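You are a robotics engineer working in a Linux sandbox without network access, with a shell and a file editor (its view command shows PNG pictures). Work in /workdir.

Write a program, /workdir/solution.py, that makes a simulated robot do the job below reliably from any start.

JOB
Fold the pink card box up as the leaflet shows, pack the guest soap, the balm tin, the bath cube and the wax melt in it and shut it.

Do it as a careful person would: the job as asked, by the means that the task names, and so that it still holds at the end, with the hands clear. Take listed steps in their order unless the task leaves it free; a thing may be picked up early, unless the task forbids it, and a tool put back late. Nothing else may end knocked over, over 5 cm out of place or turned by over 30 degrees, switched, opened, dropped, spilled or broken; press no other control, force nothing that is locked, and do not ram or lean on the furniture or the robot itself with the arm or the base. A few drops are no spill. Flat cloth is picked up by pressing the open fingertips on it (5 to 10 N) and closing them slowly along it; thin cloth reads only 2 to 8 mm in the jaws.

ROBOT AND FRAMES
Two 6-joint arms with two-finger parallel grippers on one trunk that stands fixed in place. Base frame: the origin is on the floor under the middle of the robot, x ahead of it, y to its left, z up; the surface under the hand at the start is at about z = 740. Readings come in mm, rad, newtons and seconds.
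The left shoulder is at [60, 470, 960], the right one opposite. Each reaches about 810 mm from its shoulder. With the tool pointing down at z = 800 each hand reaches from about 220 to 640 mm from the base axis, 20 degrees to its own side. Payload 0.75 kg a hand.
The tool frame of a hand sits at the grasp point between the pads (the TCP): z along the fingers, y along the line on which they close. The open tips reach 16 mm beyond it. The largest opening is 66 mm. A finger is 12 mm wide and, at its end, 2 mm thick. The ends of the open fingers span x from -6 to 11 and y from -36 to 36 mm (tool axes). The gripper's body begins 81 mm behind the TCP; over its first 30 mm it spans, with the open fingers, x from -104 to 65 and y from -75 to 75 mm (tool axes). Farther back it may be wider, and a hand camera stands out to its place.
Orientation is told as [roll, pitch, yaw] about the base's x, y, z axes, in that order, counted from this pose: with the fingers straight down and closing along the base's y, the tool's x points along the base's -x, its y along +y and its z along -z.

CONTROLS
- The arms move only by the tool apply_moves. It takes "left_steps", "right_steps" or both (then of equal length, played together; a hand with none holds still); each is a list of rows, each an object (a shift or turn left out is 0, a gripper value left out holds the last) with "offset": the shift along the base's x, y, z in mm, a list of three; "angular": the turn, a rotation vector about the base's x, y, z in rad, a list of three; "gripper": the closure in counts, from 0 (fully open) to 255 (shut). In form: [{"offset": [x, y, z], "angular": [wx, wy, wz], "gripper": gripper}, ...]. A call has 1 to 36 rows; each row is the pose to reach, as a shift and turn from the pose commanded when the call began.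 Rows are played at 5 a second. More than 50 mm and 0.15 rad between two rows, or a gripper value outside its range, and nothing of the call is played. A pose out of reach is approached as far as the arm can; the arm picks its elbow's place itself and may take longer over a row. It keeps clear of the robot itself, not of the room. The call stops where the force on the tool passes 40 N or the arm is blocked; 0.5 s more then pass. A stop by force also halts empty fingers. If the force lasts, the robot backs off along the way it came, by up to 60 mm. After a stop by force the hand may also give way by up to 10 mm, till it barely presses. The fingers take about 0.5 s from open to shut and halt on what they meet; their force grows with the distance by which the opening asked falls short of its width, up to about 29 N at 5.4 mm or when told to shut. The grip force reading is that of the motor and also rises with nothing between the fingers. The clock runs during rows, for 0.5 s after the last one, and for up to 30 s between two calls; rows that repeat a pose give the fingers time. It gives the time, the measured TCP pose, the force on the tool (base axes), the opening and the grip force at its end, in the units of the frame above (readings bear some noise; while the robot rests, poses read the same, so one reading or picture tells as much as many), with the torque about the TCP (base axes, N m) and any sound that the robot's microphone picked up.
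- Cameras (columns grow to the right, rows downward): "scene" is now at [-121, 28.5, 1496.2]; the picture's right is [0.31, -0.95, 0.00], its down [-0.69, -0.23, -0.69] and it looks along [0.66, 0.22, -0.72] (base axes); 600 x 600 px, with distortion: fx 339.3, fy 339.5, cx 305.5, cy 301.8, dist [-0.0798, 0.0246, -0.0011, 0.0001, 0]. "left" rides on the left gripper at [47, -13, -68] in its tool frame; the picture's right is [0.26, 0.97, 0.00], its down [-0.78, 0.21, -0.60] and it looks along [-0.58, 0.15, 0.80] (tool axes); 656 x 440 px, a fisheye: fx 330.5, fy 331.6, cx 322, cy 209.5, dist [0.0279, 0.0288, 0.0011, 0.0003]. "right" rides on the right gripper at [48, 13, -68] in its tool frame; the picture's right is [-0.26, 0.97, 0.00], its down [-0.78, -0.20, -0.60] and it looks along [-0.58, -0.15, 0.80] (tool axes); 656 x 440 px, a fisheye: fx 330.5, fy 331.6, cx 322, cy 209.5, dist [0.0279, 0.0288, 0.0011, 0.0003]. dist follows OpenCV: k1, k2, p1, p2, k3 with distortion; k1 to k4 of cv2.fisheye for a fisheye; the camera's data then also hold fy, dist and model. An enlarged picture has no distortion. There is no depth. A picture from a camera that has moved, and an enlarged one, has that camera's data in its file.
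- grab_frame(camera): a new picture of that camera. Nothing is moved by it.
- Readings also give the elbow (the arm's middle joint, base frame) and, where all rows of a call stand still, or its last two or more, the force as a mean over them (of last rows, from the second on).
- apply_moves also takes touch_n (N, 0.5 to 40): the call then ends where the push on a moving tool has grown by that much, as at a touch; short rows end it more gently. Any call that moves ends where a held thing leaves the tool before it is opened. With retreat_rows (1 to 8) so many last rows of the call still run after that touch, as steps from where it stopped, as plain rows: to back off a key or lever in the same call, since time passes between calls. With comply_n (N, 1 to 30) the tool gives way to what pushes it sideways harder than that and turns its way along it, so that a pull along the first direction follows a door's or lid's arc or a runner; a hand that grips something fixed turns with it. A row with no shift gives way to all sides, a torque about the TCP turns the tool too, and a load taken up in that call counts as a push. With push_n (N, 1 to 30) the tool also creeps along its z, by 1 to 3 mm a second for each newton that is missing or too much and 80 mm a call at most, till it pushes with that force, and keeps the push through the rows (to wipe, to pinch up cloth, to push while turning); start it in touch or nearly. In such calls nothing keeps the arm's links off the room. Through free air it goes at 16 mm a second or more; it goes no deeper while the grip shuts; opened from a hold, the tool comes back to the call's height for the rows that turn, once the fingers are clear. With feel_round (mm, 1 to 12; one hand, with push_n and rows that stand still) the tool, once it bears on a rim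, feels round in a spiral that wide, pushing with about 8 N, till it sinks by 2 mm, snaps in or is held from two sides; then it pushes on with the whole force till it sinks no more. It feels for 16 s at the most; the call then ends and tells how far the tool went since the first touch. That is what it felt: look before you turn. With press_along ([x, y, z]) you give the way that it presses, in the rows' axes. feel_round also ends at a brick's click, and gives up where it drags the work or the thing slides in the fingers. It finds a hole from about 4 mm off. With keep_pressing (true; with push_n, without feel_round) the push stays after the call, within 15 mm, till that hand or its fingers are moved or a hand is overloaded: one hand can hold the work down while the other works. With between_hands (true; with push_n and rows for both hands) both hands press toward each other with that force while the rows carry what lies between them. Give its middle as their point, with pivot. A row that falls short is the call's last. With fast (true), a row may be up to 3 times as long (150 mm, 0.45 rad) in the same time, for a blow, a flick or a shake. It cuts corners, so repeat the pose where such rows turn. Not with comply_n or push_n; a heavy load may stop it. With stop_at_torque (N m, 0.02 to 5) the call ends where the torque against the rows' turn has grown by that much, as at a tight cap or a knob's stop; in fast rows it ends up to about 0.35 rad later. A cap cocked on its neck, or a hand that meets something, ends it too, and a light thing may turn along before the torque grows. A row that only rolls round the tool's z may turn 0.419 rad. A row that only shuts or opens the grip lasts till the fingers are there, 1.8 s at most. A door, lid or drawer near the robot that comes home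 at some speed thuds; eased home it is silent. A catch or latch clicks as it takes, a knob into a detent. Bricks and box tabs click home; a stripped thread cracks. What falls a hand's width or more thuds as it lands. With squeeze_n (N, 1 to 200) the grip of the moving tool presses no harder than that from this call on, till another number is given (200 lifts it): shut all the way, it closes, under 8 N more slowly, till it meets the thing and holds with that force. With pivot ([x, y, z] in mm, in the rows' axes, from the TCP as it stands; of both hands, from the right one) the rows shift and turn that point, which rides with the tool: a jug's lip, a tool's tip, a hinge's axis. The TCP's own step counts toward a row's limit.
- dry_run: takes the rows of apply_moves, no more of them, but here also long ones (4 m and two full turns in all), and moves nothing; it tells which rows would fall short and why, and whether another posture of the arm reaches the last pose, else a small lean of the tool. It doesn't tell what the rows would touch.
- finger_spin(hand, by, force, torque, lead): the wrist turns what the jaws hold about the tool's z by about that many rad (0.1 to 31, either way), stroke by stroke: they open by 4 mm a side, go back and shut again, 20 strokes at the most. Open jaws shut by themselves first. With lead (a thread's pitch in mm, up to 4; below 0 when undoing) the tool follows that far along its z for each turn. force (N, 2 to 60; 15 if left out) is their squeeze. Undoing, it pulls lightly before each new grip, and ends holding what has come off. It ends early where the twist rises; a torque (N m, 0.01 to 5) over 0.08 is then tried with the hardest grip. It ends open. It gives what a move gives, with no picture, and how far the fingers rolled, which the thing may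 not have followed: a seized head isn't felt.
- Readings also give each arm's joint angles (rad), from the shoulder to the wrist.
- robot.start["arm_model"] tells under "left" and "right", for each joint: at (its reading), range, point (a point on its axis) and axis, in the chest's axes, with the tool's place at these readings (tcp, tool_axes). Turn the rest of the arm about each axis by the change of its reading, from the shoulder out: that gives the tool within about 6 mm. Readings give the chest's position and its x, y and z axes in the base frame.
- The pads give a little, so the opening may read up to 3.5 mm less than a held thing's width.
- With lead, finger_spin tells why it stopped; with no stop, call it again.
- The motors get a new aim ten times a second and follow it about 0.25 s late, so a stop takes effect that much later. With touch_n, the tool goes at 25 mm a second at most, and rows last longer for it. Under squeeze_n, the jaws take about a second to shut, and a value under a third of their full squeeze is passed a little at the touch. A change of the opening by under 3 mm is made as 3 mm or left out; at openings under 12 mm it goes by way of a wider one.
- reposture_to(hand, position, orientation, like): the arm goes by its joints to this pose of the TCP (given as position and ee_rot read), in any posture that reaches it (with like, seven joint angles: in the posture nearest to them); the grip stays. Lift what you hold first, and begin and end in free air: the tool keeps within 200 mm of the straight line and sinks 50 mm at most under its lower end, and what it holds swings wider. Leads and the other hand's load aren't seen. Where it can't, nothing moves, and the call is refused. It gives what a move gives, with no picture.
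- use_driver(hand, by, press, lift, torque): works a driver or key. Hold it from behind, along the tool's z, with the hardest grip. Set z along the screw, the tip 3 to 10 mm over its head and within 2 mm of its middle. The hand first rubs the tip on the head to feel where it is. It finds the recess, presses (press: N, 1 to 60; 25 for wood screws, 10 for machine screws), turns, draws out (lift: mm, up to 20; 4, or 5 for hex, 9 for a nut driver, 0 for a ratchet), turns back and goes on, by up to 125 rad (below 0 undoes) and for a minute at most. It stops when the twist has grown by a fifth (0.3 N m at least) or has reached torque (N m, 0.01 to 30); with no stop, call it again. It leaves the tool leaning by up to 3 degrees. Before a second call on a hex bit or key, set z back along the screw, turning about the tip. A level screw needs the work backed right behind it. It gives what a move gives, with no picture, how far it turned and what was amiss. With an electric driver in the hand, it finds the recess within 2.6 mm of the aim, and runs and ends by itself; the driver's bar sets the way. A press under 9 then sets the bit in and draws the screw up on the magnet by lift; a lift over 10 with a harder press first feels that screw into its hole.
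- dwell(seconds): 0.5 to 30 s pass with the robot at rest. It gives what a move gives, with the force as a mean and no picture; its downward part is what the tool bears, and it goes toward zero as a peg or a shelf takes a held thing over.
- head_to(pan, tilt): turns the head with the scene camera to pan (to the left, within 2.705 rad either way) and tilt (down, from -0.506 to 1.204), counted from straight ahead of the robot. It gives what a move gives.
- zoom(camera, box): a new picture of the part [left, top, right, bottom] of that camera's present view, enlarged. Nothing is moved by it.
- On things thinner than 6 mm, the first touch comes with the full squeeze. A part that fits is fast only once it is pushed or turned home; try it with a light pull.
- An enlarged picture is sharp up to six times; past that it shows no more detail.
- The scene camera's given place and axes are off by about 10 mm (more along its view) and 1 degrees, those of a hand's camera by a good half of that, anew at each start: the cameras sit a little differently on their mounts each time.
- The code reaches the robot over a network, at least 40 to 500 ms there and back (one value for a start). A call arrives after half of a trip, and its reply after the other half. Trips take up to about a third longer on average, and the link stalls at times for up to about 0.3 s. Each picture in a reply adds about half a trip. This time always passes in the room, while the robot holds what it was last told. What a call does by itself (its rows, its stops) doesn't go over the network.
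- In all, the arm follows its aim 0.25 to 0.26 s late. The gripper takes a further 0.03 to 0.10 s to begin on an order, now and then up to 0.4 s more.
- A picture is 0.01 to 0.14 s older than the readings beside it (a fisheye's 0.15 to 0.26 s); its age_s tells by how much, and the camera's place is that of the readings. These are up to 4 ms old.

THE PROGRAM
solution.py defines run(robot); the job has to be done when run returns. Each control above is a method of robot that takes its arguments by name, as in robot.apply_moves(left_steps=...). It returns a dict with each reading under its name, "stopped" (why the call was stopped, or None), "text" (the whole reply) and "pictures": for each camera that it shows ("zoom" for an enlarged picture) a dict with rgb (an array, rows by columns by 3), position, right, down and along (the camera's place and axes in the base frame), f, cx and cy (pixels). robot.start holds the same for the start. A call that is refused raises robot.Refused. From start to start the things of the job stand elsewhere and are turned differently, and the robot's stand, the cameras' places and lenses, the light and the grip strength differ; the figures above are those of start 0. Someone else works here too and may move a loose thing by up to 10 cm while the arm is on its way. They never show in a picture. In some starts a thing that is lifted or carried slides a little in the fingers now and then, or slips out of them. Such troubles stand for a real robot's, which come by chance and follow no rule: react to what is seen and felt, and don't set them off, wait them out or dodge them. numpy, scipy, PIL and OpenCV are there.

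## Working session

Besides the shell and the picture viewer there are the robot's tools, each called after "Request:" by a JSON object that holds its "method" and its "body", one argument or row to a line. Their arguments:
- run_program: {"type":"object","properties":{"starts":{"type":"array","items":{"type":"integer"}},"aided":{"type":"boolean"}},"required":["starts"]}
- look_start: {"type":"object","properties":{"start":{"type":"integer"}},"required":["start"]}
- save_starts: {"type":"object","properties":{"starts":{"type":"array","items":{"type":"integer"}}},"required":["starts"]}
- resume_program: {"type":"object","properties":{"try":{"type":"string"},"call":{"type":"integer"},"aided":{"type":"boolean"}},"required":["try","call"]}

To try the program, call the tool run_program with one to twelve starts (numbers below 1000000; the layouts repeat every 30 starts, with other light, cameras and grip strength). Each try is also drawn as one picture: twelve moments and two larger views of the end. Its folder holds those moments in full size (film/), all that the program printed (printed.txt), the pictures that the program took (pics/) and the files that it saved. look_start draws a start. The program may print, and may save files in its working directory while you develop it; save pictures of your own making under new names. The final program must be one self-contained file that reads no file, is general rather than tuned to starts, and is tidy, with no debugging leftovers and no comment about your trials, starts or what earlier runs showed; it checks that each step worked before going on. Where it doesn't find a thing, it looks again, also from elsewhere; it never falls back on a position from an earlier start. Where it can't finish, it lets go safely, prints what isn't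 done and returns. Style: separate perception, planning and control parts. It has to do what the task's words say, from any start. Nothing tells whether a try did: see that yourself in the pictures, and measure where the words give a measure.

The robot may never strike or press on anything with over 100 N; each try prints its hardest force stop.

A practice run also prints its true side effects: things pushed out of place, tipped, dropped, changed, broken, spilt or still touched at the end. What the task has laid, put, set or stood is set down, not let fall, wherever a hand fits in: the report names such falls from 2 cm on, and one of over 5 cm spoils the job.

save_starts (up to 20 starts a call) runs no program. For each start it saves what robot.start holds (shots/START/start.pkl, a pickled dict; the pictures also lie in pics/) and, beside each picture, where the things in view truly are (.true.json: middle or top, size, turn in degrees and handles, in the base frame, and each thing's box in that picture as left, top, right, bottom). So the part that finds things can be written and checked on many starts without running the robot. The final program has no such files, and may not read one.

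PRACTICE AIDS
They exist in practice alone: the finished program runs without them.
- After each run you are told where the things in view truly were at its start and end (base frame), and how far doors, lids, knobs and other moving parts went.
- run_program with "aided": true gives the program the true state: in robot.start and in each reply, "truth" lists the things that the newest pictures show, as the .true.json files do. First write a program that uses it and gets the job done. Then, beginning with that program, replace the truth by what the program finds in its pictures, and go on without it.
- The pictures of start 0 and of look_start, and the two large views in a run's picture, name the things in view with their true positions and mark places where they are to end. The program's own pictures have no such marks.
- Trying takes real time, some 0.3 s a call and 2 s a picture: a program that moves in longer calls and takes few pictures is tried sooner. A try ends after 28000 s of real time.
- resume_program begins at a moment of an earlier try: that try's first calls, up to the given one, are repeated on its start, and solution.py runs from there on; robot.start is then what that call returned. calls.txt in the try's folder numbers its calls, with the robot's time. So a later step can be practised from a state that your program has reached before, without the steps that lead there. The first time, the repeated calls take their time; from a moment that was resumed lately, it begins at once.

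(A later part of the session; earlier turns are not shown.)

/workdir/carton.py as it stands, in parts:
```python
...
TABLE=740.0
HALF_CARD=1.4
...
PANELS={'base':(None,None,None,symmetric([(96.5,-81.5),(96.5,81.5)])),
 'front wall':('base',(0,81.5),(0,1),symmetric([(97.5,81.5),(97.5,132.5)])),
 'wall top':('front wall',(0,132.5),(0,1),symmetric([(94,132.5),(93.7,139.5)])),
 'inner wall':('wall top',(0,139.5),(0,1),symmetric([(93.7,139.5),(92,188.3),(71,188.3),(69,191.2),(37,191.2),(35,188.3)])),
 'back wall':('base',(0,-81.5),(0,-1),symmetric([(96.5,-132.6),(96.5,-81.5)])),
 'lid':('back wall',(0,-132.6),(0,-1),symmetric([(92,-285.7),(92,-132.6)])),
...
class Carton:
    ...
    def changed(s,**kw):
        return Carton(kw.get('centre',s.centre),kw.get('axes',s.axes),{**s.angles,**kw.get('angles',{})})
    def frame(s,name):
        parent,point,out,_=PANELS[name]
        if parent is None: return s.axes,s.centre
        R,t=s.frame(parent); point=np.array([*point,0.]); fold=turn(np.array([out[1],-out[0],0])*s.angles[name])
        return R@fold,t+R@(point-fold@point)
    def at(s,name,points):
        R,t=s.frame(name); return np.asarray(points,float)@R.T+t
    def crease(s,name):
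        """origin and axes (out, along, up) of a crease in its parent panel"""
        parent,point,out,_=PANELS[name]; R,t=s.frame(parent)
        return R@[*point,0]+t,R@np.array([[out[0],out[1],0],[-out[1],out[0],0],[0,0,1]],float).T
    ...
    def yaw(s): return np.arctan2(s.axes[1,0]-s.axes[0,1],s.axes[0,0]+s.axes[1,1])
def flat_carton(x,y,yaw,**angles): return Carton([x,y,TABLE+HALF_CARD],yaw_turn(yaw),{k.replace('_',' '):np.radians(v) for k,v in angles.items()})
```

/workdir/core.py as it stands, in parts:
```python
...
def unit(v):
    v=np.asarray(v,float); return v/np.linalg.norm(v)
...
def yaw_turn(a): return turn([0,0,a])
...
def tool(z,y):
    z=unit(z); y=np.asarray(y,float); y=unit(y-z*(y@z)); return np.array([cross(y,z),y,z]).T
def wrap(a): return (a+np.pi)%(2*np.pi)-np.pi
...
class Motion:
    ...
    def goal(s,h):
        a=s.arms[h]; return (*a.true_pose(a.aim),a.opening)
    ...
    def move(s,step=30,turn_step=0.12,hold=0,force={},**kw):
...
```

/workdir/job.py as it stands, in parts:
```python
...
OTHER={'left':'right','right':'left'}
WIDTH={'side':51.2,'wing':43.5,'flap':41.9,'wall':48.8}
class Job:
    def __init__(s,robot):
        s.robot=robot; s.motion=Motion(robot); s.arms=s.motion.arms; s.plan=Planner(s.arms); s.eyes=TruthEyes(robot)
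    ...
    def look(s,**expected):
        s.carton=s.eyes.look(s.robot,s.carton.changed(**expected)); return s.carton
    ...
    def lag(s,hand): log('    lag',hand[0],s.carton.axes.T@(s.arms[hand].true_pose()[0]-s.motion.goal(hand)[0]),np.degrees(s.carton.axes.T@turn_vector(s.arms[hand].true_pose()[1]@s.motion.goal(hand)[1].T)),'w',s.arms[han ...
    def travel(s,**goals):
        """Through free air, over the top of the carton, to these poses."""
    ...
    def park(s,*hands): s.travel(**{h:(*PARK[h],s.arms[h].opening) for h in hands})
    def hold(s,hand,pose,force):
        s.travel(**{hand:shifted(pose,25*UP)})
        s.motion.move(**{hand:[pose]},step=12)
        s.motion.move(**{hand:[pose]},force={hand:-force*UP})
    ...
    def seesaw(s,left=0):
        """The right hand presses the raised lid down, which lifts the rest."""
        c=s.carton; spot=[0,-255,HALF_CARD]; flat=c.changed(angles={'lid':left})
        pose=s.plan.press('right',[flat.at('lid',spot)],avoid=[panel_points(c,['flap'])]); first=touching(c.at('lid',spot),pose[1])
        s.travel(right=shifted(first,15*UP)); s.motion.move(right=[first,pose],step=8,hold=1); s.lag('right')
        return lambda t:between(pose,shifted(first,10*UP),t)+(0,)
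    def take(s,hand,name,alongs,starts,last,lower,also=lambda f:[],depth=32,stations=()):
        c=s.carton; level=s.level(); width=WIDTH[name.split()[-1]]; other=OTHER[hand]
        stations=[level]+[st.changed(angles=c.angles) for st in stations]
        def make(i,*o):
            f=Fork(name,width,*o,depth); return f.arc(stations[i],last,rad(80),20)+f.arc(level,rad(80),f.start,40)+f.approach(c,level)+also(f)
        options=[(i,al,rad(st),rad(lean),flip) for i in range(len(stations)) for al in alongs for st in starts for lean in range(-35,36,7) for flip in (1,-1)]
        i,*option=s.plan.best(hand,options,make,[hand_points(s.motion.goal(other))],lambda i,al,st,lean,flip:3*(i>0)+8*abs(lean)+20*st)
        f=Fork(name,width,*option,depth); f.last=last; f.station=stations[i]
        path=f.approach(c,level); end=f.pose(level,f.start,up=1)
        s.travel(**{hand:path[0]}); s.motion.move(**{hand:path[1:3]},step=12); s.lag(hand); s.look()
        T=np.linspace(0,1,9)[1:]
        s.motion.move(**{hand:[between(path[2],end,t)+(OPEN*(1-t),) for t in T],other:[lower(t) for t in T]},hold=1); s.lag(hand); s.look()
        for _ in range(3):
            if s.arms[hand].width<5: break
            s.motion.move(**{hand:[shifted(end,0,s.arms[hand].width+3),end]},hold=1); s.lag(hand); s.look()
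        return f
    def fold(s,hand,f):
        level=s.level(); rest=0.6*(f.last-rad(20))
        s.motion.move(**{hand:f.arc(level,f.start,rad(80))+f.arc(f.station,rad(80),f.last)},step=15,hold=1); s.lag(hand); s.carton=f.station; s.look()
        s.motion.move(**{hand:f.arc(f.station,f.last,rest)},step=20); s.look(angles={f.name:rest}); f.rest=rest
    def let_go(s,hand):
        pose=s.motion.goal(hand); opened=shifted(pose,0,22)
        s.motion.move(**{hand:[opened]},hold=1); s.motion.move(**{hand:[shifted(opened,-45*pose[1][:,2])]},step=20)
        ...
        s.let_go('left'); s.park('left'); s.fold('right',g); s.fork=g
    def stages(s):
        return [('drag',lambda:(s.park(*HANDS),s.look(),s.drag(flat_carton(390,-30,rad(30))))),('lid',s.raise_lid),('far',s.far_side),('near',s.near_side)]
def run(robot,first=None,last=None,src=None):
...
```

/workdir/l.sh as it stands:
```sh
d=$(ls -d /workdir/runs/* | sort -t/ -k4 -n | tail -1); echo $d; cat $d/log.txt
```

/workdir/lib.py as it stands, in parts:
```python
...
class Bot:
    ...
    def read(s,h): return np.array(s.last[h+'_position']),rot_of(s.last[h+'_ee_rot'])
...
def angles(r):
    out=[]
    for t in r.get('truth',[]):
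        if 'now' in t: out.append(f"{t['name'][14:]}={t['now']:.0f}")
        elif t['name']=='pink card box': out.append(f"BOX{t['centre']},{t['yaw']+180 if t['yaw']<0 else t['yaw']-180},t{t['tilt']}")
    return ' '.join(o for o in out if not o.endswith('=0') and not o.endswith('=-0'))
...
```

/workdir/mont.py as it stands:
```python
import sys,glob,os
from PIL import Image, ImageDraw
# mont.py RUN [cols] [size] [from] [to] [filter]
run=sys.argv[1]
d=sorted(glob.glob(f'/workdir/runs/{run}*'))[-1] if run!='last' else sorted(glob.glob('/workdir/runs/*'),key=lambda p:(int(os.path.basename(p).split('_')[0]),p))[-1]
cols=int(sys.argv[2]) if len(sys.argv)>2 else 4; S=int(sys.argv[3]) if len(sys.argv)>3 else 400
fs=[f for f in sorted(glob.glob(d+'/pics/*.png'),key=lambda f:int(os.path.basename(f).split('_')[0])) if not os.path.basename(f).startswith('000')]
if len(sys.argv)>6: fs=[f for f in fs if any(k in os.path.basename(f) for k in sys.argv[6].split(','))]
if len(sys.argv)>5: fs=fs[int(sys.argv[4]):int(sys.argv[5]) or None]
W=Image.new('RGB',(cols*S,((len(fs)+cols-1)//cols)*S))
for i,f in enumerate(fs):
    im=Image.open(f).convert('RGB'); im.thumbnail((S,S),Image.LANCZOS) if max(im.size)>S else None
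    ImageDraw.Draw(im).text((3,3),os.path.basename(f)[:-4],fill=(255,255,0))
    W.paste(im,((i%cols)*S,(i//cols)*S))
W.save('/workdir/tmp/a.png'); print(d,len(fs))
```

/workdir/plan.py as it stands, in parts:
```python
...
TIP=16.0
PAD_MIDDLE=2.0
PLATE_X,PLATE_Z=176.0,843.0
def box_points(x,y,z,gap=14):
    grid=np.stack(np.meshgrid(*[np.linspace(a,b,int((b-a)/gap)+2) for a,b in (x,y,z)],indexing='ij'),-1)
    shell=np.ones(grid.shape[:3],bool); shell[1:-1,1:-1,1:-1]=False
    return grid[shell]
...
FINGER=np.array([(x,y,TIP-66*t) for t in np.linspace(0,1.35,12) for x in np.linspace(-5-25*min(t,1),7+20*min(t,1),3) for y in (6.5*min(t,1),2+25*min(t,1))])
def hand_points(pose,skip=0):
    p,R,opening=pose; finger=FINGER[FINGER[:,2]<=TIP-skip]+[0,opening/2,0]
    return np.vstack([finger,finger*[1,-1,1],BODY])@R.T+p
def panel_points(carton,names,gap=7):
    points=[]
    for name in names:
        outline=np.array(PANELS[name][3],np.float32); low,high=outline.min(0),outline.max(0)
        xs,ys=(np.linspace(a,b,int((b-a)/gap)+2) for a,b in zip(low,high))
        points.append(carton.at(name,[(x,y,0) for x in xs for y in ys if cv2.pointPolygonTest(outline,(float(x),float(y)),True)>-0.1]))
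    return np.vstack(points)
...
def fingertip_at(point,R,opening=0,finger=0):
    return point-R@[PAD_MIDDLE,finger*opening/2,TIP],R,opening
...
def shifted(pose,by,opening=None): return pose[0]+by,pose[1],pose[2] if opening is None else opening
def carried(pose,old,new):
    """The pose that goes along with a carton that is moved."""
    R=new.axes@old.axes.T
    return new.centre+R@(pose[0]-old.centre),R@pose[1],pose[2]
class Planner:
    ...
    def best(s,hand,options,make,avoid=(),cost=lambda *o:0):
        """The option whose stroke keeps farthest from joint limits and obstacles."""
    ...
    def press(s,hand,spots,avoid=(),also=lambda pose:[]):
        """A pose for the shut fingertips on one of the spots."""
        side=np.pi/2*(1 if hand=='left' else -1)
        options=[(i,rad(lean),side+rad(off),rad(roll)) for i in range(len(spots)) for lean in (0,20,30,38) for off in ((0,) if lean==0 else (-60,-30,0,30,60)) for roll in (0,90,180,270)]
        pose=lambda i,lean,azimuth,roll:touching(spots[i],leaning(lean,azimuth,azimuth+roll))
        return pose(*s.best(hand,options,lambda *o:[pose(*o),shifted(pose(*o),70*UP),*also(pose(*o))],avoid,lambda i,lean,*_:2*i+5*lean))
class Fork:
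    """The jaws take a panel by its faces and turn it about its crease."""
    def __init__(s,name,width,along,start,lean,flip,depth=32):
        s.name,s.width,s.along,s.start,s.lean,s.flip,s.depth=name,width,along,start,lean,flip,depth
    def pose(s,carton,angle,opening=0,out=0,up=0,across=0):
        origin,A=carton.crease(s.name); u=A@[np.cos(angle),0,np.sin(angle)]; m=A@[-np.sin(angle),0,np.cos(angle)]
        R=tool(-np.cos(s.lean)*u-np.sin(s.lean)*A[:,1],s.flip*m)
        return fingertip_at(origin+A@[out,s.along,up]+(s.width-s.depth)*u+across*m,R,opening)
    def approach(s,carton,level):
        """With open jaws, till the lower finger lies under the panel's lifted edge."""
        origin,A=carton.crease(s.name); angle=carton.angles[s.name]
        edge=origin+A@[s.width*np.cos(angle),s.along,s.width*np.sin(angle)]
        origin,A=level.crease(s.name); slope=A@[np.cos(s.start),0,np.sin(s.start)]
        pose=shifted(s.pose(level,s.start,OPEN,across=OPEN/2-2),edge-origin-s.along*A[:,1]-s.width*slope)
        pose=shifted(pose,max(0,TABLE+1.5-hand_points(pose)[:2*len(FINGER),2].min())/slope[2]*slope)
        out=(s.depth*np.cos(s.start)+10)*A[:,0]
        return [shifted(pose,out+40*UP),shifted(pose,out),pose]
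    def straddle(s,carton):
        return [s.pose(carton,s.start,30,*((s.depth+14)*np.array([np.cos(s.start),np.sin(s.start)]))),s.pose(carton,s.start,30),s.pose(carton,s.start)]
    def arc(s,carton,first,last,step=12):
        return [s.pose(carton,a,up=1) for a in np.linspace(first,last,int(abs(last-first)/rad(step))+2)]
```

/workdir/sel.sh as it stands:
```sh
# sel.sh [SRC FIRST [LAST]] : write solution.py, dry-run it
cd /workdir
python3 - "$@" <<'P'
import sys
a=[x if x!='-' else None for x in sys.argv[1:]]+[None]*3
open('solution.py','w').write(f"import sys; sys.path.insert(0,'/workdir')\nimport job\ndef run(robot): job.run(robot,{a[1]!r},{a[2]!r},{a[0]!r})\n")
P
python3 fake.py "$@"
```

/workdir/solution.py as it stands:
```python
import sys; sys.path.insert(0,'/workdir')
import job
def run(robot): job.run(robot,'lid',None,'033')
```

```bash
cd /workdir
python3 - <<'P'
s=open('plan.py').read()
a=s.index("class Fork:")
s=s[:a]+'''FINGER_EDGES=np.array([(x,y,TIP-66*t) for t in np.linspace(0,.9,41) for x in (-5-25*t,7+20*t) for y in (6.5*t,2+25*t)])
def finger_points(pose,finger): return (FINGER_EDGES+[0,pose[2]/2,0])*[1,finger,1]@pose[1].T+pose[0]
def gap(carton,name,points,beyond=0):
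    """How far the points stay off the panel's outer face."""
    R,t=carton.frame(name); local=(points-t)@R; outline=np.array(PANELS[name][3])
    over=((local[:,:2]>=outline.min(0)-beyond)&(local[:,:2]<=outline.max(0)+beyond)).all(1)
    return -HALF_CARD-local[over,2].max() if over.any() else np.inf
def on_panel(name,out,along=0):
    """A place on a panel, measured from its crease."""
    _,point,way,_=PANELS[name]
    return [point[0]+out*way[0]-along*way[1],point[1]+out*way[1]+along*way[0],0]
def pushing(carton,name,place,R,opening=0,finger=0,off=0):
    """A finger (both, if 0) bears on the panel's outer face."""
    pose=fingertip_at(carton.at(name,place),R,opening,finger)
    points=np.vstack([finger_points(pose,f) for f in ([finger] if finger else [-1,1])])
    return shifted(pose,(gap(carton,name,points)-off)*carton.frame(name)[0][:,2])
def rolling(carton,name,place,R,finger,backing,slack,off=0,beyond=0,least=0):
    """One finger pushes a panel while the other backs the panel that it hangs on."""
    pose=pushing(carton,name,place,R,OPEN,finger,off); closing=finger*R[:,1]
    facing=max(0.3,closing@carton.frame(backing)[0][:,2])
    spare=np.clip((gap(carton,backing,finger_points(pose,-finger),beyond)-slack)/facing,0,OPEN-least)
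    return shifted(pose,closing*spare/2,OPEN-spare)
class Fork:
    """The jaws take a panel by its faces and turn it."""
    def __init__(s,name,along,start,lean,flip,depth=32):
        s.name,s.along,s.start,s.lean,s.flip,s.depth=name,along,start,lean,flip,depth
        s.width=WIDTH[name.split()[-1]]; s.creases=FRONT if name=='inner wall' else {name:1}
    def bent(s,carton,angle): return carton.changed(angles={k:share*angle for k,share in s.creases.items()})
    def axes(s,carton):
        way=PANELS[s.name][2]; R=carton.frame(s.name)[0]
        return R@[*way,0],R@[-way[1],way[0],0],R[:,2]
    def edge(s,carton): return carton.at(s.name,on_panel(s.name,s.width,s.along))
    def pose(s,carton,angle,opening=0,across=0):
        bent=s.bent(carton,angle); out,along,normal=s.axes(bent)
        R=tool(-np.cos(s.lean)*out-np.sin(s.lean)*along,s.flip*normal)
        return fingertip_at(s.edge(bent)-s.depth*out+across*normal+UP,R,opening)
    def approach(s,carton,level):
        """With open jaws, till the lower finger lies under the panel's lifted edge."""
        bent=s.bent(level,s.start); slope=s.axes(bent)[0]
        pose=shifted(s.pose(level,s.start,OPEN,across=OPEN/2-2),s.edge(carton)-s.edge(bent)-UP)
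        pose=shifted(pose,max(0,TABLE+1.5-hand_points(pose)[:2*len(FINGER),2].min())/slope[2]*slope)
        out=(s.depth*np.cos(s.start)+10)*unit(slope*[1,1,0])
        return [shifted(pose,out+40*UP),shifted(pose,out),pose]
    def arc(s,carton,first,last,step=12):
        return [s.pose(carton,a) for a in np.linspace(first,last,int(abs(last-first)/rad(step))+2)]
def ear_stroke(carton,name,last,lean,flip):
    """The inner finger swings the ear round; from where it points inward, the outer one backs the side."""
    side=PANELS[name][0]; sign=PANELS[side][2][0]; end=PANELS[name][2][1]
    R=tool(carton.axes@[0,-end*np.sin(lean),-np.cos(lean)],flip*carton.axes[:,0]); finger=-sign*flip
    place=[sign*128,end*(78.2+34),0]; first=carton.angles[name]; rest=carton.angles[side]
    def pose(angle,off=0):
        late=np.interp(angle,[rad(95),rad(130)],[0,1]); bent=carton.changed(angles={name:angle,side:rest+late*max(0,rad(85)-rest)})
        return rolling(bent,name,place,R,finger,side,10*(1-late),off,80,14 if angle<rad(90) else 0)
    return [pose(first,9)]+[pose(a) for a in np.linspace(first,last,int((last-first)/rad(11))+2)]
def front_stroke(carton,along,flip):
    """The inner finger curls the front over the ears, the outer one stands the wall up, and both pinch it home."""
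    now=np.degrees([carton.angles[k] for k in FRONT])
    keys=np.array([(*now,40,35),(48,33,33,42,16),(70,46,46,38,5),(84,58,58,22,0),(90,70,68,10,0),(90,82,80,3,0),(90,90,90,0,0)])
    def pose(state,off=0):
        bent=carton.changed(angles=dict(zip(FRONT,rad(state[:3])))); tilt=rad(state[3])
        R=tool(carton.axes@[0,-np.sin(tilt),-np.cos(tilt)],flip*carton.axes[:,1])
        pose=rolling(bent,'inner wall',on_panel('inner wall',35,along),R,-flip,'front wall',state[4],off,8)
        return pose
    states=[a+(b-a)*t for a,b in zip(keys,keys[1:]) for t in (1/3,2/3,1)]
    return [pose(keys[0],10),pose(keys[0])]+[pose(state) for state in states]
'''
s=s.replace("PLATE_X,","WIDTH={'side':51.2,'wing':43.5,'flap':41.9,'wall':48.8}\nFRONT={'front wall':0.3,'wall top':0.35,'inner wall':0.35}\nPLATE_X,",1)
open('plan.py','w').write(s)
s=open('job.py').read()
s=s.replace("WIDTH={'side':51.2,'wing':43.5,'flap':41.9,'wall':48.8}\n","")
s=s.replace("width=WIDTH[name.split()[-1]]; ","").replace("Fork(name,width,","Fork(name,").replace(",up=1)",")")
s=s.replace("""    def fold(s,hand,f):
        level=s.level(); rest=0.6*(f.last-rad(20))""","""    def fold(s,hand,f):
        level=s.level(); rest=0.6*(f.last-rad(20 if len(f.creases)==1 else 42))""").replace("s.look(angles={f.name:rest})","s.look(angles=f.bent(level,rest).angles)")
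a=s.index("    def stages(s")
s=s[:a]+'''    def carry(s,hand,goal):
        pose=s.motion.goal(hand); c=s.level(); T=np.linspace(0,1,5)[1:]
        stops=[c.changed(centre=c.centre+t*(goal.centre-c.centre),axes=yaw_turn(c.yaw()+t*wrap(goal.yaw()-c.yaw()))) for t in T]
        s.motion.move(**{hand:[carried(pose,c,stop) for stop in stops]},step=20,hold=1); s.carton=stops[-1]
    def obstacles(s,*but): return panel_points(s.carton,[k for k in PANELS if k not in but and k!='base'],10)
    def ear(s,hand,name,last):
        c=s.carton; avoid=[hand_points(s.motion.goal(OTHER[hand]))]
        option=s.plan.best(hand,[(rad(lean),flip) for lean in (0,10,20,30) for flip in (1,-1)],lambda *o:ear_stroke(c,name,last,*o)[::2],avoid,lambda lean,flip:10*abs(lean-rad(15)))
        path=ear_stroke(c,name,last,*option)
        s.travel(**{hand:path[0]}); s.motion.move(**{hand:path[1:]},step=15,hold=2); s.lag(hand); s.look()
        back=path[-2:len(path)*2//5:-1]
        s.motion.move(**{hand:back+[shifted(back[-1],45*UP)]},step=20); s.look()
    def front_ears(s):
        s.carry('right',flat_carton(410,-40,rad(10))); s.let_go('right'); c=s.look()
        s.hold('right',s.plan.press('right',[c.at('base',[0,-55,HALF_CARD])],avoid=[s.obstacles(),c.at('base',box_points((-150,150),(0,100),(100,200)))]),18); s.look()
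        for name in ('near front ear','far front ear'): s.ear('left',name,rad(148))
        s.park('left')
    def front_bend(s):
        lower=s.seesaw(); s.look()
        f=s.take('left','inner wall',(0,),(52,58),rad(135),lower)
        s.park('right'); s.fold('left',f); s.let_go('left'); s.park('left'); s.look()
    def front_roll(s):
        c=s.carton
        s.hold('right',s.plan.press('right',[c.at('base',[0,-40,HALF_CARD])],avoid=[s.obstacles(),c.at('base',box_points((-100,100),(10,100),(80,250)))]),25); c=s.look()
        option=s.plan.best('left',[(along,flip) for along in (0,) for flip in (1,-1)],lambda *o:front_stroke(c,*o)[::2],[hand_points(s.motion.goal('right'))])
        path=front_stroke(c,*option); s.travel(left=path[0])
        for i in range(2,len(path),3): s.motion.move(left=path[i-1 if i==2 else i:i+3],step=12,hold=1); s.lag('left'); s.look()
        s.motion.move(left=[shifted(path[-1],0,0)],hold=2); s.lag('left'); s.look()
        s.motion.move(left=[shifted(path[-1],0,30)],hold=2); s.look()
'''+s[a:]
s=s.replace("('near',s.near_side)]","('near',s.near_side),('ears',s.front_ears),('bend',s.front_bend),('roll',s.front_roll)]")
open('job.py','w').write(s)
P
cp runs/036_start0/ck_end.pkl runs/036_start0/ck_ears.pkl; sh sel.sh 036 ears
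```

```text
== ears at call 91
  plan right [0.0, 0.35, -1.57, 0.0] margin 25
  plan left [0.0, 1.0] margin 17
  plan left [0.35, 1.0] margin 30
== bend at call 117
  plan right [0.0, 0.0, -1.57, 3.14] margin -3
  plan left [0.0, 0.0, 0.91, 0.61, 1.0] margin -7
  !! room left 0.08 [  66.3   65.4   44.3  -41.8   99.  -116.1]
  !! room left -0.05 [  66.6   72.6   31.8  -44.4  107.2 -123.3]
fake doneTraceback (most recent call last):
  File "/workdir/fake.py", line 31, in <module>
    try: job.run(f,a[1],a[2],a[0])
         ~~~~~~~^^^^^^^^^^^^^^^^^^
  File "/workdir/job.py", line 147, in run
    f()
    ~^^
  File "/workdir/job.py", line 122, in front_bend
    s.park('right'); s.fold('left',f); s.let_go('left'); s.park('left'); s.look()
                     ~~~~~~^^^^^^^^^^
  File "/workdir/job.py", line 88, in fold
    s.motion.move(**{hand:f.arc(level,f.start,rad(80))+f.arc(f.station,rad(80),f.last)},step=15,hold=1); s.lag(hand); s.carton=f.station; s.look()
    ~~~~~~~~~~~~~^^^^^^^^^^^^^^^^^^^^^^^^^^^^^^^^^^^^^^^^^^^^^^^^^^^^^^^^^^^^^^^^^^^^^^^^^^^^^^^^^^^^^^
  File "/workdir/core.py", line 124, in move
    track[h]+=[(s.joints(h,between(prev[h],W[h],j/k)),prev[h][2]+(W[h][2]-prev[h][2])*j/k) for j in range(1,k+1)]; prev[h]=W[h]
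                ~~~~~~~~^^^^^^^^^^^^^^^^^^^^^^^^^^^^^
  File "/workdir/core.py", line 106, in joints
    if room<0: raise Unreachable(h)
               ^^^^^^^^^^^^^^^^^^^^
core.Unreachable: left
```

```bash
cd /workdir; sed -i "s/(52,58),rad(135),lower)/(52,58),rad(118),lower)/; s/,avoid=\[panel_points(c,\['flap'\])\]//" job.py; sh sel.sh 036 ears
```

```text
== ears at call 91
  plan right [0.0, 0.35, -1.57, 0.0] margin 25
  plan left [0.0, 1.0] margin 17
  plan left [0.35, 1.0] margin 30
== bend at call 117
  plan right [0.0, 0.0, -1.57, 0.0] margin 30
  plan left [0.0, 0.0, 0.91, 0.12, -1.0] margin 10
  !! room left 0.06 [ 56.4  66.2  32.2 -16.3 105.2  59.5]
  !! room left 0.06 [ 56.4  66.2  32.2 -16.3 105.2  59.5]
== roll at call 145
  plan right [0.0, 0.52, -1.57, 1.57] margin 30
  plan left [0, 1] margin 22
== end at call 168
fake done
```

Request:
{"method": "resume_program", "body": {
  "try": "036_start0",
  "call": 91,
  "aided": true
}}

```text
start 0: the program ran to its end; ended at 323 s after 73 calls; force stops 0; side effects: treat box is still touched; picture: runs/037_start0/film.png
truly, at the start (base frame, mm): pink card box middle [493.0, -20.0, 741.0], turned -171.0 degrees; guest soap middle [393.0, 302.0, 757.0], turned -89.0 degrees; pink card box inside top [493.0, -22.0, 743.0], turned -171.0 degrees; balm tin middle [460.0, 276.0, 755.0], turned -93.0 degrees; bath cube middle [528.0, 303.0, 758.0], turned -100.0 degrees; wax melt middle [594.0, 279.0, 755.0], turned -87.0 degrees; pink card box right side middle [372.0, -40.0, 741.0], turned to 0.0 degrees (shut 90.0, open 0.0); pink card box right front ear middle [355.0, 67.0, 741.0], turned to -0.0 degrees (shut 90.0, open 0.0); pink card box right back ear middle [390.0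, -145.0, 741.0], turned to 0.0 degrees (shut 90.0, open 0.0); pink card box front wall middle [476.0, 86.0, 741.0], turned to -0.0 degrees (shut 90.0, open 0.0); pink card box back wall middle [510.0, -126.0, 741.0], turned to -0.0 degrees (shut 90.0, open 0.0); pink card box wall top middle [471.0, 114.0, 741.0], turned to -0.0 degrees (shut 90.0, open 0.0); treat tray middle [492.0, 281.0, 745.0], turned -93.0 degrees; pink card box inner wall middle [467.0, 142.0, 741.0], turned to -0.0 degrees (shut 90.0, open 0.0); pink card box right lid wing middle [417.0, -248.0, 741.0], turned to 0.0 degrees (shut 90.0, open 0.0); pink card box lid middle [527.0, -227.0, 741.0], turned to 0.0 degrees (shut 90.0, open 0.0)
truly, at the end (base frame, mm): pink card box middle [415.0, -41.0, 741.0], turned -166.0 degrees; guest soap middle [393.0, 302.0, 757.0], turned -89.0 degrees; pink card box inside top [415.0, -43.0, 743.0], turned -166.0 degrees; balm tin middle [460.0, 276.0, 755.0], turned -93.0 degrees; bath cube middle [528.0, 303.0, 758.0], turned -100.0 degrees; wax melt middle [594.0, 279.0, 755.0], turned -87.0 degrees; pink card box front wall middle [389.0, 63.0, 742.0], turned to 0.2 degrees (shut 90.0, open 0.0); pink card box back wall middle [440.0, -145.0, 741.0], turned to 0.1 degrees (shut 90.0, open 0.0); pink card box wall top middle [383.0, 91.0, 742.0], turned to 3.4 degrees (shut 90.0, open 0.0); pink card box left front ear middle [472.0, 60.0, 776.0], turned to 76.6 degrees (shut 90.0, open 0.0); pink card box inner wall middle [377.0, 113.0, 759.0], turned to 37.4 degrees (shut 90.0, open 0.0); pink card box right front ear middle [315.0, 26.0, 776.0], turned to 69.3 degrees (shut 90.0, open 0.0); pink card box right side middle [311.0, -66.0, 765.0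], turned to 67.5 degrees (shut 90.0, open 0.0); pink card box left side middle [518.0, -16.0, 765.0], turned to 68.2 degrees (shut 90.0, open 0.0); pink card box right back ear middle [337.0, -170.0, 765.0], turned to -0.2 degrees (shut 90.0, open 0.0); pink card box left back ear middle [543.0, -120.0, 765.0], turned to 0.0 degrees (shut 90.0, open 0.0)
truly, parts that move: pink card box right side turns from 90 (shut) to 0 (open) degrees: 0 at the start, 0 to 130.4 on the way, 67.5 at the end; pink card box right front ear turns from 90 (shut) to 0 (open) degrees: -0 at the start, -0 to 132.3 on the way, 69.3 at the end; pink card box right back ear turns from 90 (shut) to 0 (open) degrees: 0 at the start, -0.2 to 1.3 on the way, -0.2 at the end; pink card box front wall turns from 90 (shut) to 0 (open) degrees: -0 at the start, -0.2 to 11.9 on the way, 0.2 at the end; pink card box back wall turns from 90 (shut) to 0 (open) degrees: -0 at the start, -4 to 11.5 on the way, 0.1 at the end; pink card box wall top turns from 90 (shut) to 0 (open) degrees: -0 at the start, -0.1 to 16.8 on the way, 3.4 at the end; pink card box inner wall turns from 90 (shut) to 0 (open) degrees: -0 at the start, -0 to 74.4 on the way, 37.4 at the end; pink card box right lid wing turns from 90 (shut) to 0 (open) degrees: 0 at the start, 0 to 0.1 on the way, 0.1 at the end
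```

```bash
cd /workdir; sh l.sh; python3 mont.py last 5 380
```

```text
/workdir/runs/037_start0
== ears at call 91
    95 (410,-38,0) th10.4 tilt(0,0) lid=22 flap=1 fs=68 ns=69
  plan right [0.0, 0.35, -1.57, 0.0] margin 25
    102 (410,-38,0) th10.5 tilt(0,0) lid=22 flap=1 fs=68 ns=69
  plan left [0.0, 1.0] margin 16
    lag l [4.8 6.9 4.4] [1.2 0.1 1.2] w 24.8
    106 (412,-43,0) th11.6 tilt(0,0) wt=1 lid=21 flap=1 fs=68 ns=93 nfe=132
    108 (412,-43,0) th11.6 tilt(0,0) wt=1 lid=21 flap=1 fs=68 ns=68 nfe=70
  plan left [0.35, 1.0] margin 30
    lag l [ 6.1  3.4 -0.1] [0.4 0.2 0.6] w 24.0
    113 (413,-43,0) th11.6 tilt(0,0) wt=1 lid=21 flap=1 fs=78 ffe=146 ns=68 nfe=70
    115 (412,-43,0) th11.6 tilt(0,0) wt=1 lid=21 flap=1 fs=68 ffe=77 ns=68 nfe=70
== bend at call 117
  plan right [0.0, 0.0, -1.57, 0.0] margin 30
    lag r [-0.4 -0.5 -0.2] [ 0.2 -0.2  0.2] w 0.0
    122 (411,-46,21) th11.6 tilt(0,8) wt=1 bw=-2 lid=11 flap=1 fs=68 ffe=77 ns=68 nfe=70
  plan left [0.0, 0.0, 0.91, 0.49, 1.0] margin 12
  !! room left 0.04 [ 52.3   8.6 125.3 -82.9  12.  -30.9]
  !! room left 0.05 [  52.3   11.8  126.3 -104.2   12.3   -9.3]
  !! room left 0.08 [  52.3   15.3  127.  -121.6   14.     8.6]
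    lag l [-0.3  0.6 -1.1] [-0.  -0.1 -0. ] w 66.0
    126 (411,-46,22) th11.6 tilt(-0,9) wt=1 bw=-2 lid=11 flap=1 fs=68 ffe=77 ns=68 nfe=70
    lag l [-0.4 -0.1  0.4] [-0.3 -0.1  0.3] w 8.8
    128 (413,-47,8) th12.0 tilt(0,4) fw=9 wt=12 iw=12 bw=1 lid=18 flap=1 fs=68 ffe=77 ns=68 nfe=70
    lag l [-0.1  1.7 -1.5] [-0.2  0.2  0.4] w 4.8
    130 (412,-44,4) th12.0 tilt(-0,2) fw=12 wt=14 iw=15 bw=2 lid=18 flap=1 fs=68 ffe=77 ns=68 nfe=70
    lag l [0.2 0.2 0.2] [-0.5 -0.2  0.5] w 4.4
    134 (418,-61,13) th12.3 tilt(0,6) fw=12 wt=17 iw=74 bw=2 lid=11 flap=1 fs=68 ffe=77 ns=68 nfe=70
    136 (417,-42,8) th12.8 tilt(0,4) fw=2 wt=5 iw=36 bw=2 lid=18 flap=1 fs=68 ffe=77 ns=68 nfe=69
    141 (415,-41,-1) th13.6 tilt(-0,1) wt=5 iw=36 bw=2 lid=21 flap=1 fs=68 ffe=77 ns=68 nfe=69
== roll at call 141
  plan right [0.0, 0.52, -1.57, 1.57] margin 30
    146 (415,-41,0) th13.7 tilt(0,0) wt=5 iw=36 lid=21 flap=1 fs=68 ffe=77 ns=68 nfe=69
  plan left [0, 1] margin 22
    lag l [ 0.4  0.6 -0.4] [0.1 0.2 0.1] w 0.0
    150 (415,-41,0) th13.7 tilt(0,0) wt=3 iw=38 lid=21 flap=1 fs=68 ffe=77 ns=68 nfe=69
    lag l [ 0.  -0.3 -0.4] [0.1 0.1 0.3] w 47.6
    152 (415,-41,0) th13.7 tilt(0,0) wt=3 iw=38 lid=21 flap=1 fs=68 ffe=77 ns=68 nfe=69
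    lag l [-0.8 -0.7  1.2] [-0.   0.   0.1] w 40.8
    154 (415,-41,0) th13.7 tilt(0,0) wt=3 iw=38 lid=21 flap=1 fs=68 ffe=77 ns=68 nfe=69
    lag l [-0.4 -0.1  0.1] [-0.1  0.1  0.1] w 32.8
    156 (415,-41,0) th13.7 tilt(0,0) wt=3 iw=38 lid=21 flap=1 fs=68 ffe=77 ns=68 nfe=69
    lag l [0.6 0.1 0.5] [-0.4  0.1  0.1] w 20.4
    158 (415,-41,0) th13.7 tilt(0,0) wt=3 iw=37 lid=21 flap=1 fs=68 ffe=77 ns=68 nfe=69
    lag l [0.4 0.1 1. ] [-0.  -0.2  0.4] w 9.6
    160 (415,-41,0) th13.7 tilt(0,0) wt=3 iw=37 lid=21 flap=1 fs=68 ffe=77 ns=68 nfe=69
    lag l [ 0.8 -1.2  1.1] [-0.3 -0.3  0.4] w 0.0
    162 (415,-41,0) th13.7 tilt(0,0) wt=3 iw=37 lid=21 flap=1 fs=68 ffe=77 ns=68 nfe=69
    164 (415,-41,0) th13.7 tilt(0,0) wt=3 iw=37 lid=21 flap=1 fs=68 ffe=77 ns=68 nfe=69
== end at call 164
/workdir/runs/037_start0 23
```

```bash
cd /workdir
python3 - <<'P'
s=open('plan.py').read()
s=s.replace("""    def pose(s,carton,angle,opening=0,across=0):
        bent=s.bent(carton,angle); out,along,normal=s.axes(bent)""","""    def pose(s,carton,angle=None,opening=0,across=0):
        bent=carton if angle is None else s.bent(carton,angle); out,along,normal=s.axes(bent)""")
s=s.replace("def ear_stroke(","""def through(keys,step):
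    keys=np.array(keys,float)
    return [a+(b-a)*t for a,b in zip(keys,keys[1:]) for t in np.linspace(0,1,int(np.abs(b-a).max()/step)+2)[1:]]
def front_at(carton,degrees): return carton.changed(angles=dict(zip(FRONT,rad(degrees[:3]))))
def ear_stroke(""")
s=s.replace("bent=carton.changed(angles=dict(zip(FRONT,rad(state[:3]))));","bent=front_at(carton,state);")
s=s.replace("keys=np.array([(*now,40,35),(48,33,33,42,16),(70,46,46,38,5),(84,58,58,22,0),(90,70,68,10,0),(90,82,80,3,0),(90,90,90,0,0)])",
 "keys=np.array([(*now,40,30),(56,10,62,42,14),(72,15,82,36,4),(84,20,98,22,0),(90,35,105,10,0),(90,65,100,3,0),(90,90,90,0,0)])")
open('plan.py','w').write(s)
s=open('job.py').read()
a=s.index("    def front_bend(s"); b=s.index("        option=s.plan.best('left',[(along,flip)")
s=s[:a]+'''    def front_bend(s):
        lower=s.seesaw(); s.look(); level=s.level(); keys=[(16,18,18),(10,15,88),(66,8,42),(34,4,44)]
        f=s.take('left','inner wall',(0,),(52,),rad(100),lower,also=lambda f:[f.pose(front_at(level,k)) for k in keys[1:3]]); c=s.level()
        s.hold('right',s.plan.press('right',[c.at('base',[0,-45,HALF_CARD])],avoid=[s.obstacles(),c.at('base',box_points((-100,100),(-10,100),(110,300)))]),25); c=s.level(s.look())
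        for i in range(3):
            s.motion.move(left=[f.pose(front_at(c,k)) for k in through(keys[i:i+2],12)],step=15,hold=1); s.lag('left'); s.look()
        s.let_go('left'); s.look()
    def front_roll(s):
        c=s.carton
'''+s[b:]
open('job.py','w').write(s)
P
sh sel.sh 037 bend
```

```text
== bend at call 117
  plan right [0.0, 0.0, -1.57, 0.0] margin 30
  plan left [0.0, 0.0, 0.91, 0.0, -1.0] margin -41
  plan right [0.0, 0.66, -1.05, 1.57] margin 18
  !! room left 0.09 [ 53.4  64.8  34.3  -8.7 103.8  60.5]
  !! room left 0.01 [ 53.7  69.5  23.4  -9.1 110.5  59.6]
  !! room left -0.2 [ 54.2  75.   11.2  -9.7 117.7  58.6]
fake doneTraceback (most recent call last):
  File "/workdir/fake.py", line 31, in <module>
    try: job.run(f,a[1],a[2],a[0])
         ~~~~~~~^^^^^^^^^^^^^^^^^^
  File "/workdir/job.py", line 149, in run
    f()
    ~^^
  File "/workdir/job.py", line 124, in front_bend
    s.motion.move(left=[f.pose(front_at(c,k)) for k in through(keys[i:i+2],12)],step=15,hold=1); s.lag('left'); s.look()
    ~~~~~~~~~~~~~^^^^^^^^^^^^^^^^^^^^^^^^^^^^^^^^^^^^^^^^^^^^^^^^^^^^^^^^^^^^^^^^^^^^^^^^^^^^^^
  File "/workdir/core.py", line 124, in move
    track[h]+=[(s.joints(h,between(prev[h],W[h],j/k)),prev[h][2]+(W[h][2]-prev[h][2])*j/k) for j in range(1,k+1)]; prev[h]=W[h]
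                ~~~~~~~~^^^^^^^^^^^^^^^^^^^^^^^^^^^^^
  File "/workdir/core.py", line 106, in joints
    if room<0: raise Unreachable(h)
               ^^^^^^^^^^^^^^^^^^^^
core.Unreachable: left
```

```bash
cd /workdir; sed -i "s/keys=\[(16,18,18),(10,15,88),(66,8,42),(34,4,44)\]/keys=[(16,18,18),(10,14,82),(62,8,28),(32,4,38)]/" job.py; sh sel.sh 037 bend
```

```text
== bend at call 117
  plan right [0.0, 0.0, -1.57, 0.0] margin 30
  plan left [0.0, 0.0, 0.91, 0.0, -1.0] margin 30
  plan right [0.0, 0.66, -1.05, 1.57] margin 18
== roll at call 149
  plan left [0, 1] margin -97
== end at call 168
fake done
```

Request:
{"method": "resume_program", "body": {
  "try": "037_start0",
  "call": 117,
  "aided": true
}}

```text
start 0: the program ran to its end; ended at 303 s after 47 calls; force stops 0; side effects: treat box is still touched; treat box inner is still touched; picture: runs/038_start0/film.png
truly, at the start (base frame, mm): pink card box middle [493.0, -20.0, 741.0], turned -171.0 degrees; guest soap middle [393.0, 302.0, 757.0], turned -89.0 degrees; pink card box inside top [493.0, -22.0, 743.0], turned -171.0 degrees; balm tin middle [460.0, 276.0, 755.0], turned -93.0 degrees; bath cube middle [528.0, 303.0, 758.0], turned -100.0 degrees; wax melt middle [594.0, 279.0, 755.0], turned -87.0 degrees; pink card box right side middle [372.0, -40.0, 741.0], turned to 0.0 degrees (shut 90.0, open 0.0); pink card box right front ear middle [355.0, 67.0, 741.0], turned to -0.0 degrees (shut 90.0, open 0.0); pink card box right back ear middle [390.0, -145.0, 741.0], turned to 0.0 degrees (shut 90.0, open 0.0); pink card box front wall middle [476.0, 86.0, 741.0], turned to -0.0 degrees (shut 90.0, open 0.0); pink card box back wall middle [510.0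, -126.0, 741.0], turned to -0.0 degrees (shut 90.0, open 0.0); pink card box wall top middle [471.0, 114.0, 741.0], turned to -0.0 degrees (shut 90.0, open 0.0); treat tray middle [492.0, 281.0, 745.0], turned -93.0 degrees; pink card box inner wall middle [467.0, 142.0, 741.0], turned to -0.0 degrees (shut 90.0, open 0.0); pink card box right lid wing middle [417.0, -248.0, 741.0], turned to 0.0 degrees (shut 90.0, open 0.0); pink card box lid middle [527.0, -227.0, 741.0], turned to 0.0 degrees (shut 90.0, open 0.0)
truly, at the end (base frame, mm): pink card box middle [412.0, -44.0, 741.0], turned -168.0 degrees; guest soap middle [393.0, 302.0, 757.0], turned -89.0 degrees; pink card box inside top [413.0, -45.0, 743.0], turned -168.0 degrees; balm tin middle [460.0, 276.0, 755.0], turned -93.0 degrees; bath cube middle [528.0, 303.0, 758.0], turned -100.0 degrees; wax melt middle [594.0, 279.0, 755.0], turned -87.0 degrees; pink card box wall top middle [400.0, 17.0, 790.0], turned to 69.6 degrees (shut 90.0, open 0.0); pink card box front wall middle [397.0, 29.0, 766.0], turned to 107.9 degrees (shut 90.0, open 0.0); pink card box inner wall middle [403.0, 3.0, 768.0], turned to 65.8 degrees (shut 90.0, open 0.0); pink card box back wall middle [434.0, -149.0, 741.0], turned to 0.1 degrees (shut 90.0, open 0.0); pink card box left front ear middle [506.0, 26.0, 766.0], turned to 169.7 degrees (shut 90.0, open 0.0); pink card box right front ear middle [299.0, -17.0, 766.0], turned to 169.6 degrees (shut 90.0, open 0.0); pink card box left back ear middle [542.0, -126.0, 763.0], turned to 0.0 degrees (shut 90.0, open 0.0); pink card box left side middle [520.0, -21.0, 763.0], turned to 57.4 degrees (shut 90.0, open 0.0); pink card box right back ear middle [326.0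, -171.0, 763.0], turned to -0.2 degrees (shut 90.0, open 0.0); pink card box right side middle [304.0, -66.0, 763.0], turned to 57.4 degrees (shut 90.0, open 0.0)
truly, parts that move: pink card box right side turns from 90 (shut) to 0 (open) degrees: 0 at the start, 0 to 92.6 on the way, 57.4 at the end; pink card box right front ear turns from 90 (shut) to 0 (open) degrees: -0 at the start, -0 to 170.6 on the way, 169.6 at the end; pink card box right back ear turns from 90 (shut) to 0 (open) degrees: 0 at the start, -0.2 to 0 on the way, -0.2 at the end; pink card box front wall turns from 90 (shut) to 0 (open) degrees: -0 at the start, -0 to 110.8 on the way, 107.9 at the end; pink card box back wall turns from 90 (shut) to 0 (open) degrees: -0 at the start, -2.4 to 1.2 on the way, 0.1 at the end; pink card box wall top turns from 90 (shut) to 0 (open) degrees: -0 at the start, -0 to 69.6 on the way, 69.6 at the end; pink card box inner wall turns from 90 (shut) to 0 (open) degrees: -0 at the start, -0 to 67.6 on the way, 65.8 at the end; pink card box right lid wing turns from 90 (shut) to 0 (open) degrees: 0 at the start, 0 to 0.1 on the way, 0.1 at the end
```

```bash
cd /workdir; sh l.sh; python3 mont.py last 4 400 -8 0
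```

```text
/workdir/runs/038_start0
== bend at call 117
  plan right [0.0, 0.0, -1.57, 0.0] margin 30
    lag r [-0.5 -0.1  0.5] [ 0.2 -0.3  0.2] w 0.0
    122 (411,-46,19) th11.6 tilt(0,8) wt=1 bw=-2 lid=11 flap=1 fs=68 ffe=77 ns=68 nfe=70
  plan left [0.0, 0.0, 0.91, 0.0, -1.0] margin 30
    lag l [-0.7  0.4 -0.2] [0.  0.3 0. ] w 66.0
    126 (411,-46,20) th11.5 tilt(-0,8) wt=1 bw=-2 lid=10 flap=1 fs=68 ffe=77 ns=68 nfe=70
    lag l [-0.3 -0.4 -0. ] [-0.3  0.2 -0.2] w 8.4
    128 (413,-50,7) th11.5 tilt(-0,3) fw=10 wt=12 iw=12 bw=1 lid=17 flap=1 fs=68 ffe=77 ns=68 nfe=70
    lag l [ 0.4  0.8 -1.3] [0.1 0.1 0.2] w 2.0
    130 (413,-44,2) th11.6 tilt(0,1) fw=13 wt=18 iw=18 bw=1 lid=18 flap=1 fs=68 ffe=77 ns=68 nfe=70
  plan right [0.0, 0.66, -1.05, 1.57] margin 21
    136 (412,-44,1) th11.7 tilt(-0,0) fw=15 wt=16 iw=19 lid=18 flap=1 fs=68 ffe=77 ns=68 nfe=70
    lag l [-2.2  0.4  0.4] [-0.2  0.2  0. ] w 2.0
    138 (412,-43,0) th11.9 tilt(0,0) fw=12 wt=25 iw=68 lid=18 flap=1 fs=68 ffe=77 ns=68 nfe=70
    lag l [-2.   4.6 -6.2] [1.5 0.4 0. ] w 2.0
    140 (412,-43,0) th11.8 tilt(0,0) fw=56 wt=13 iw=32 lid=18 flap=1 fs=68 ffe=77 ns=66 nfe=72
    lag l [-1.9 -0.5 -3. ] [ 0.5  0.4 -0.4] w 2.0
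    142 (412,-43,0) th11.8 tilt(0,0) fw=31 wt=11 iw=32 lid=18 flap=1 fs=68 ffe=77 ns=65 nfe=70
    145 (412,-43,0) th11.8 tilt(0,0) fw=26 wt=10 iw=32 lid=18 flap=1 fs=68 ffe=77 ns=65 nfe=70
== roll at call 145
  plan left [0, 1] margin 30
    lag l [ 3.6  2.6 -1.1] [0.1 0.3 0.5] w 0.0
    150 (412,-43,0) th11.8 tilt(0,0) fw=58 wt=17 iw=49 lid=18 flap=1 fs=68 ffe=77 ns=64 nfe=73
    lag l [ 3.1 -4.8 11.9] [-1.4  0.1  0.6] w 44.4
    152 (412,-43,0) th11.8 tilt(0,0) fw=77 wt=19 iw=57 lid=18 flap=1 fs=67 ffe=87 ns=65 nfe=89
    lag l [ 3.7 -9.  19.2] [-2.3 -0.8  0.6] w 37.2
    154 (412,-43,0) th11.7 tilt(0,0) fw=98 wt=17 iw=51 lid=18 flap=1 fs=71 ffe=117 ns=70 nfe=119
    lag l [  4.2 -11.2  31.6] [-3.2 -1.2  0.2] w 31.6
    156 (412,-43,0) th11.7 tilt(0,0) fw=99 wt=20 iw=50 lid=18 flap=1 fs=72 ffe=121 ns=71 nfe=123
    lag l [  6.2 -14.8  35.4] [-4.3 -1.8  0.4] w 18.4
    158 (412,-44,0) th11.8 tilt(0,0) fw=104 wt=23 iw=50 lid=18 flap=1 fs=70 ffe=147 ns=69 nfe=147
    lag l [  6.3 -19.   39. ] [-4.9 -2.1  0.3] w 8.0
    160 (412,-44,0) th11.8 tilt(0,0) fw=107 wt=24 iw=48 lid=18 flap=1 fs=65 ffe=148 ns=65 nfe=148
    lag l [  6.5 -19.   38.3] [-4.9 -2.3  0.2] w 0.0
    162 (412,-44,0) th11.7 tilt(0,0) fw=110 wt=26 iw=43 lid=18 flap=1 fs=61 ffe=150 ns=61 nfe=150
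    164 (412,-44,0) th11.8 tilt(0,0) fw=109 wt=68 iw=66 lid=18 flap=1 fs=57 ffe=170 ns=57 nfe=170
== end at call 164
/workdir/runs/038_start0 8
```

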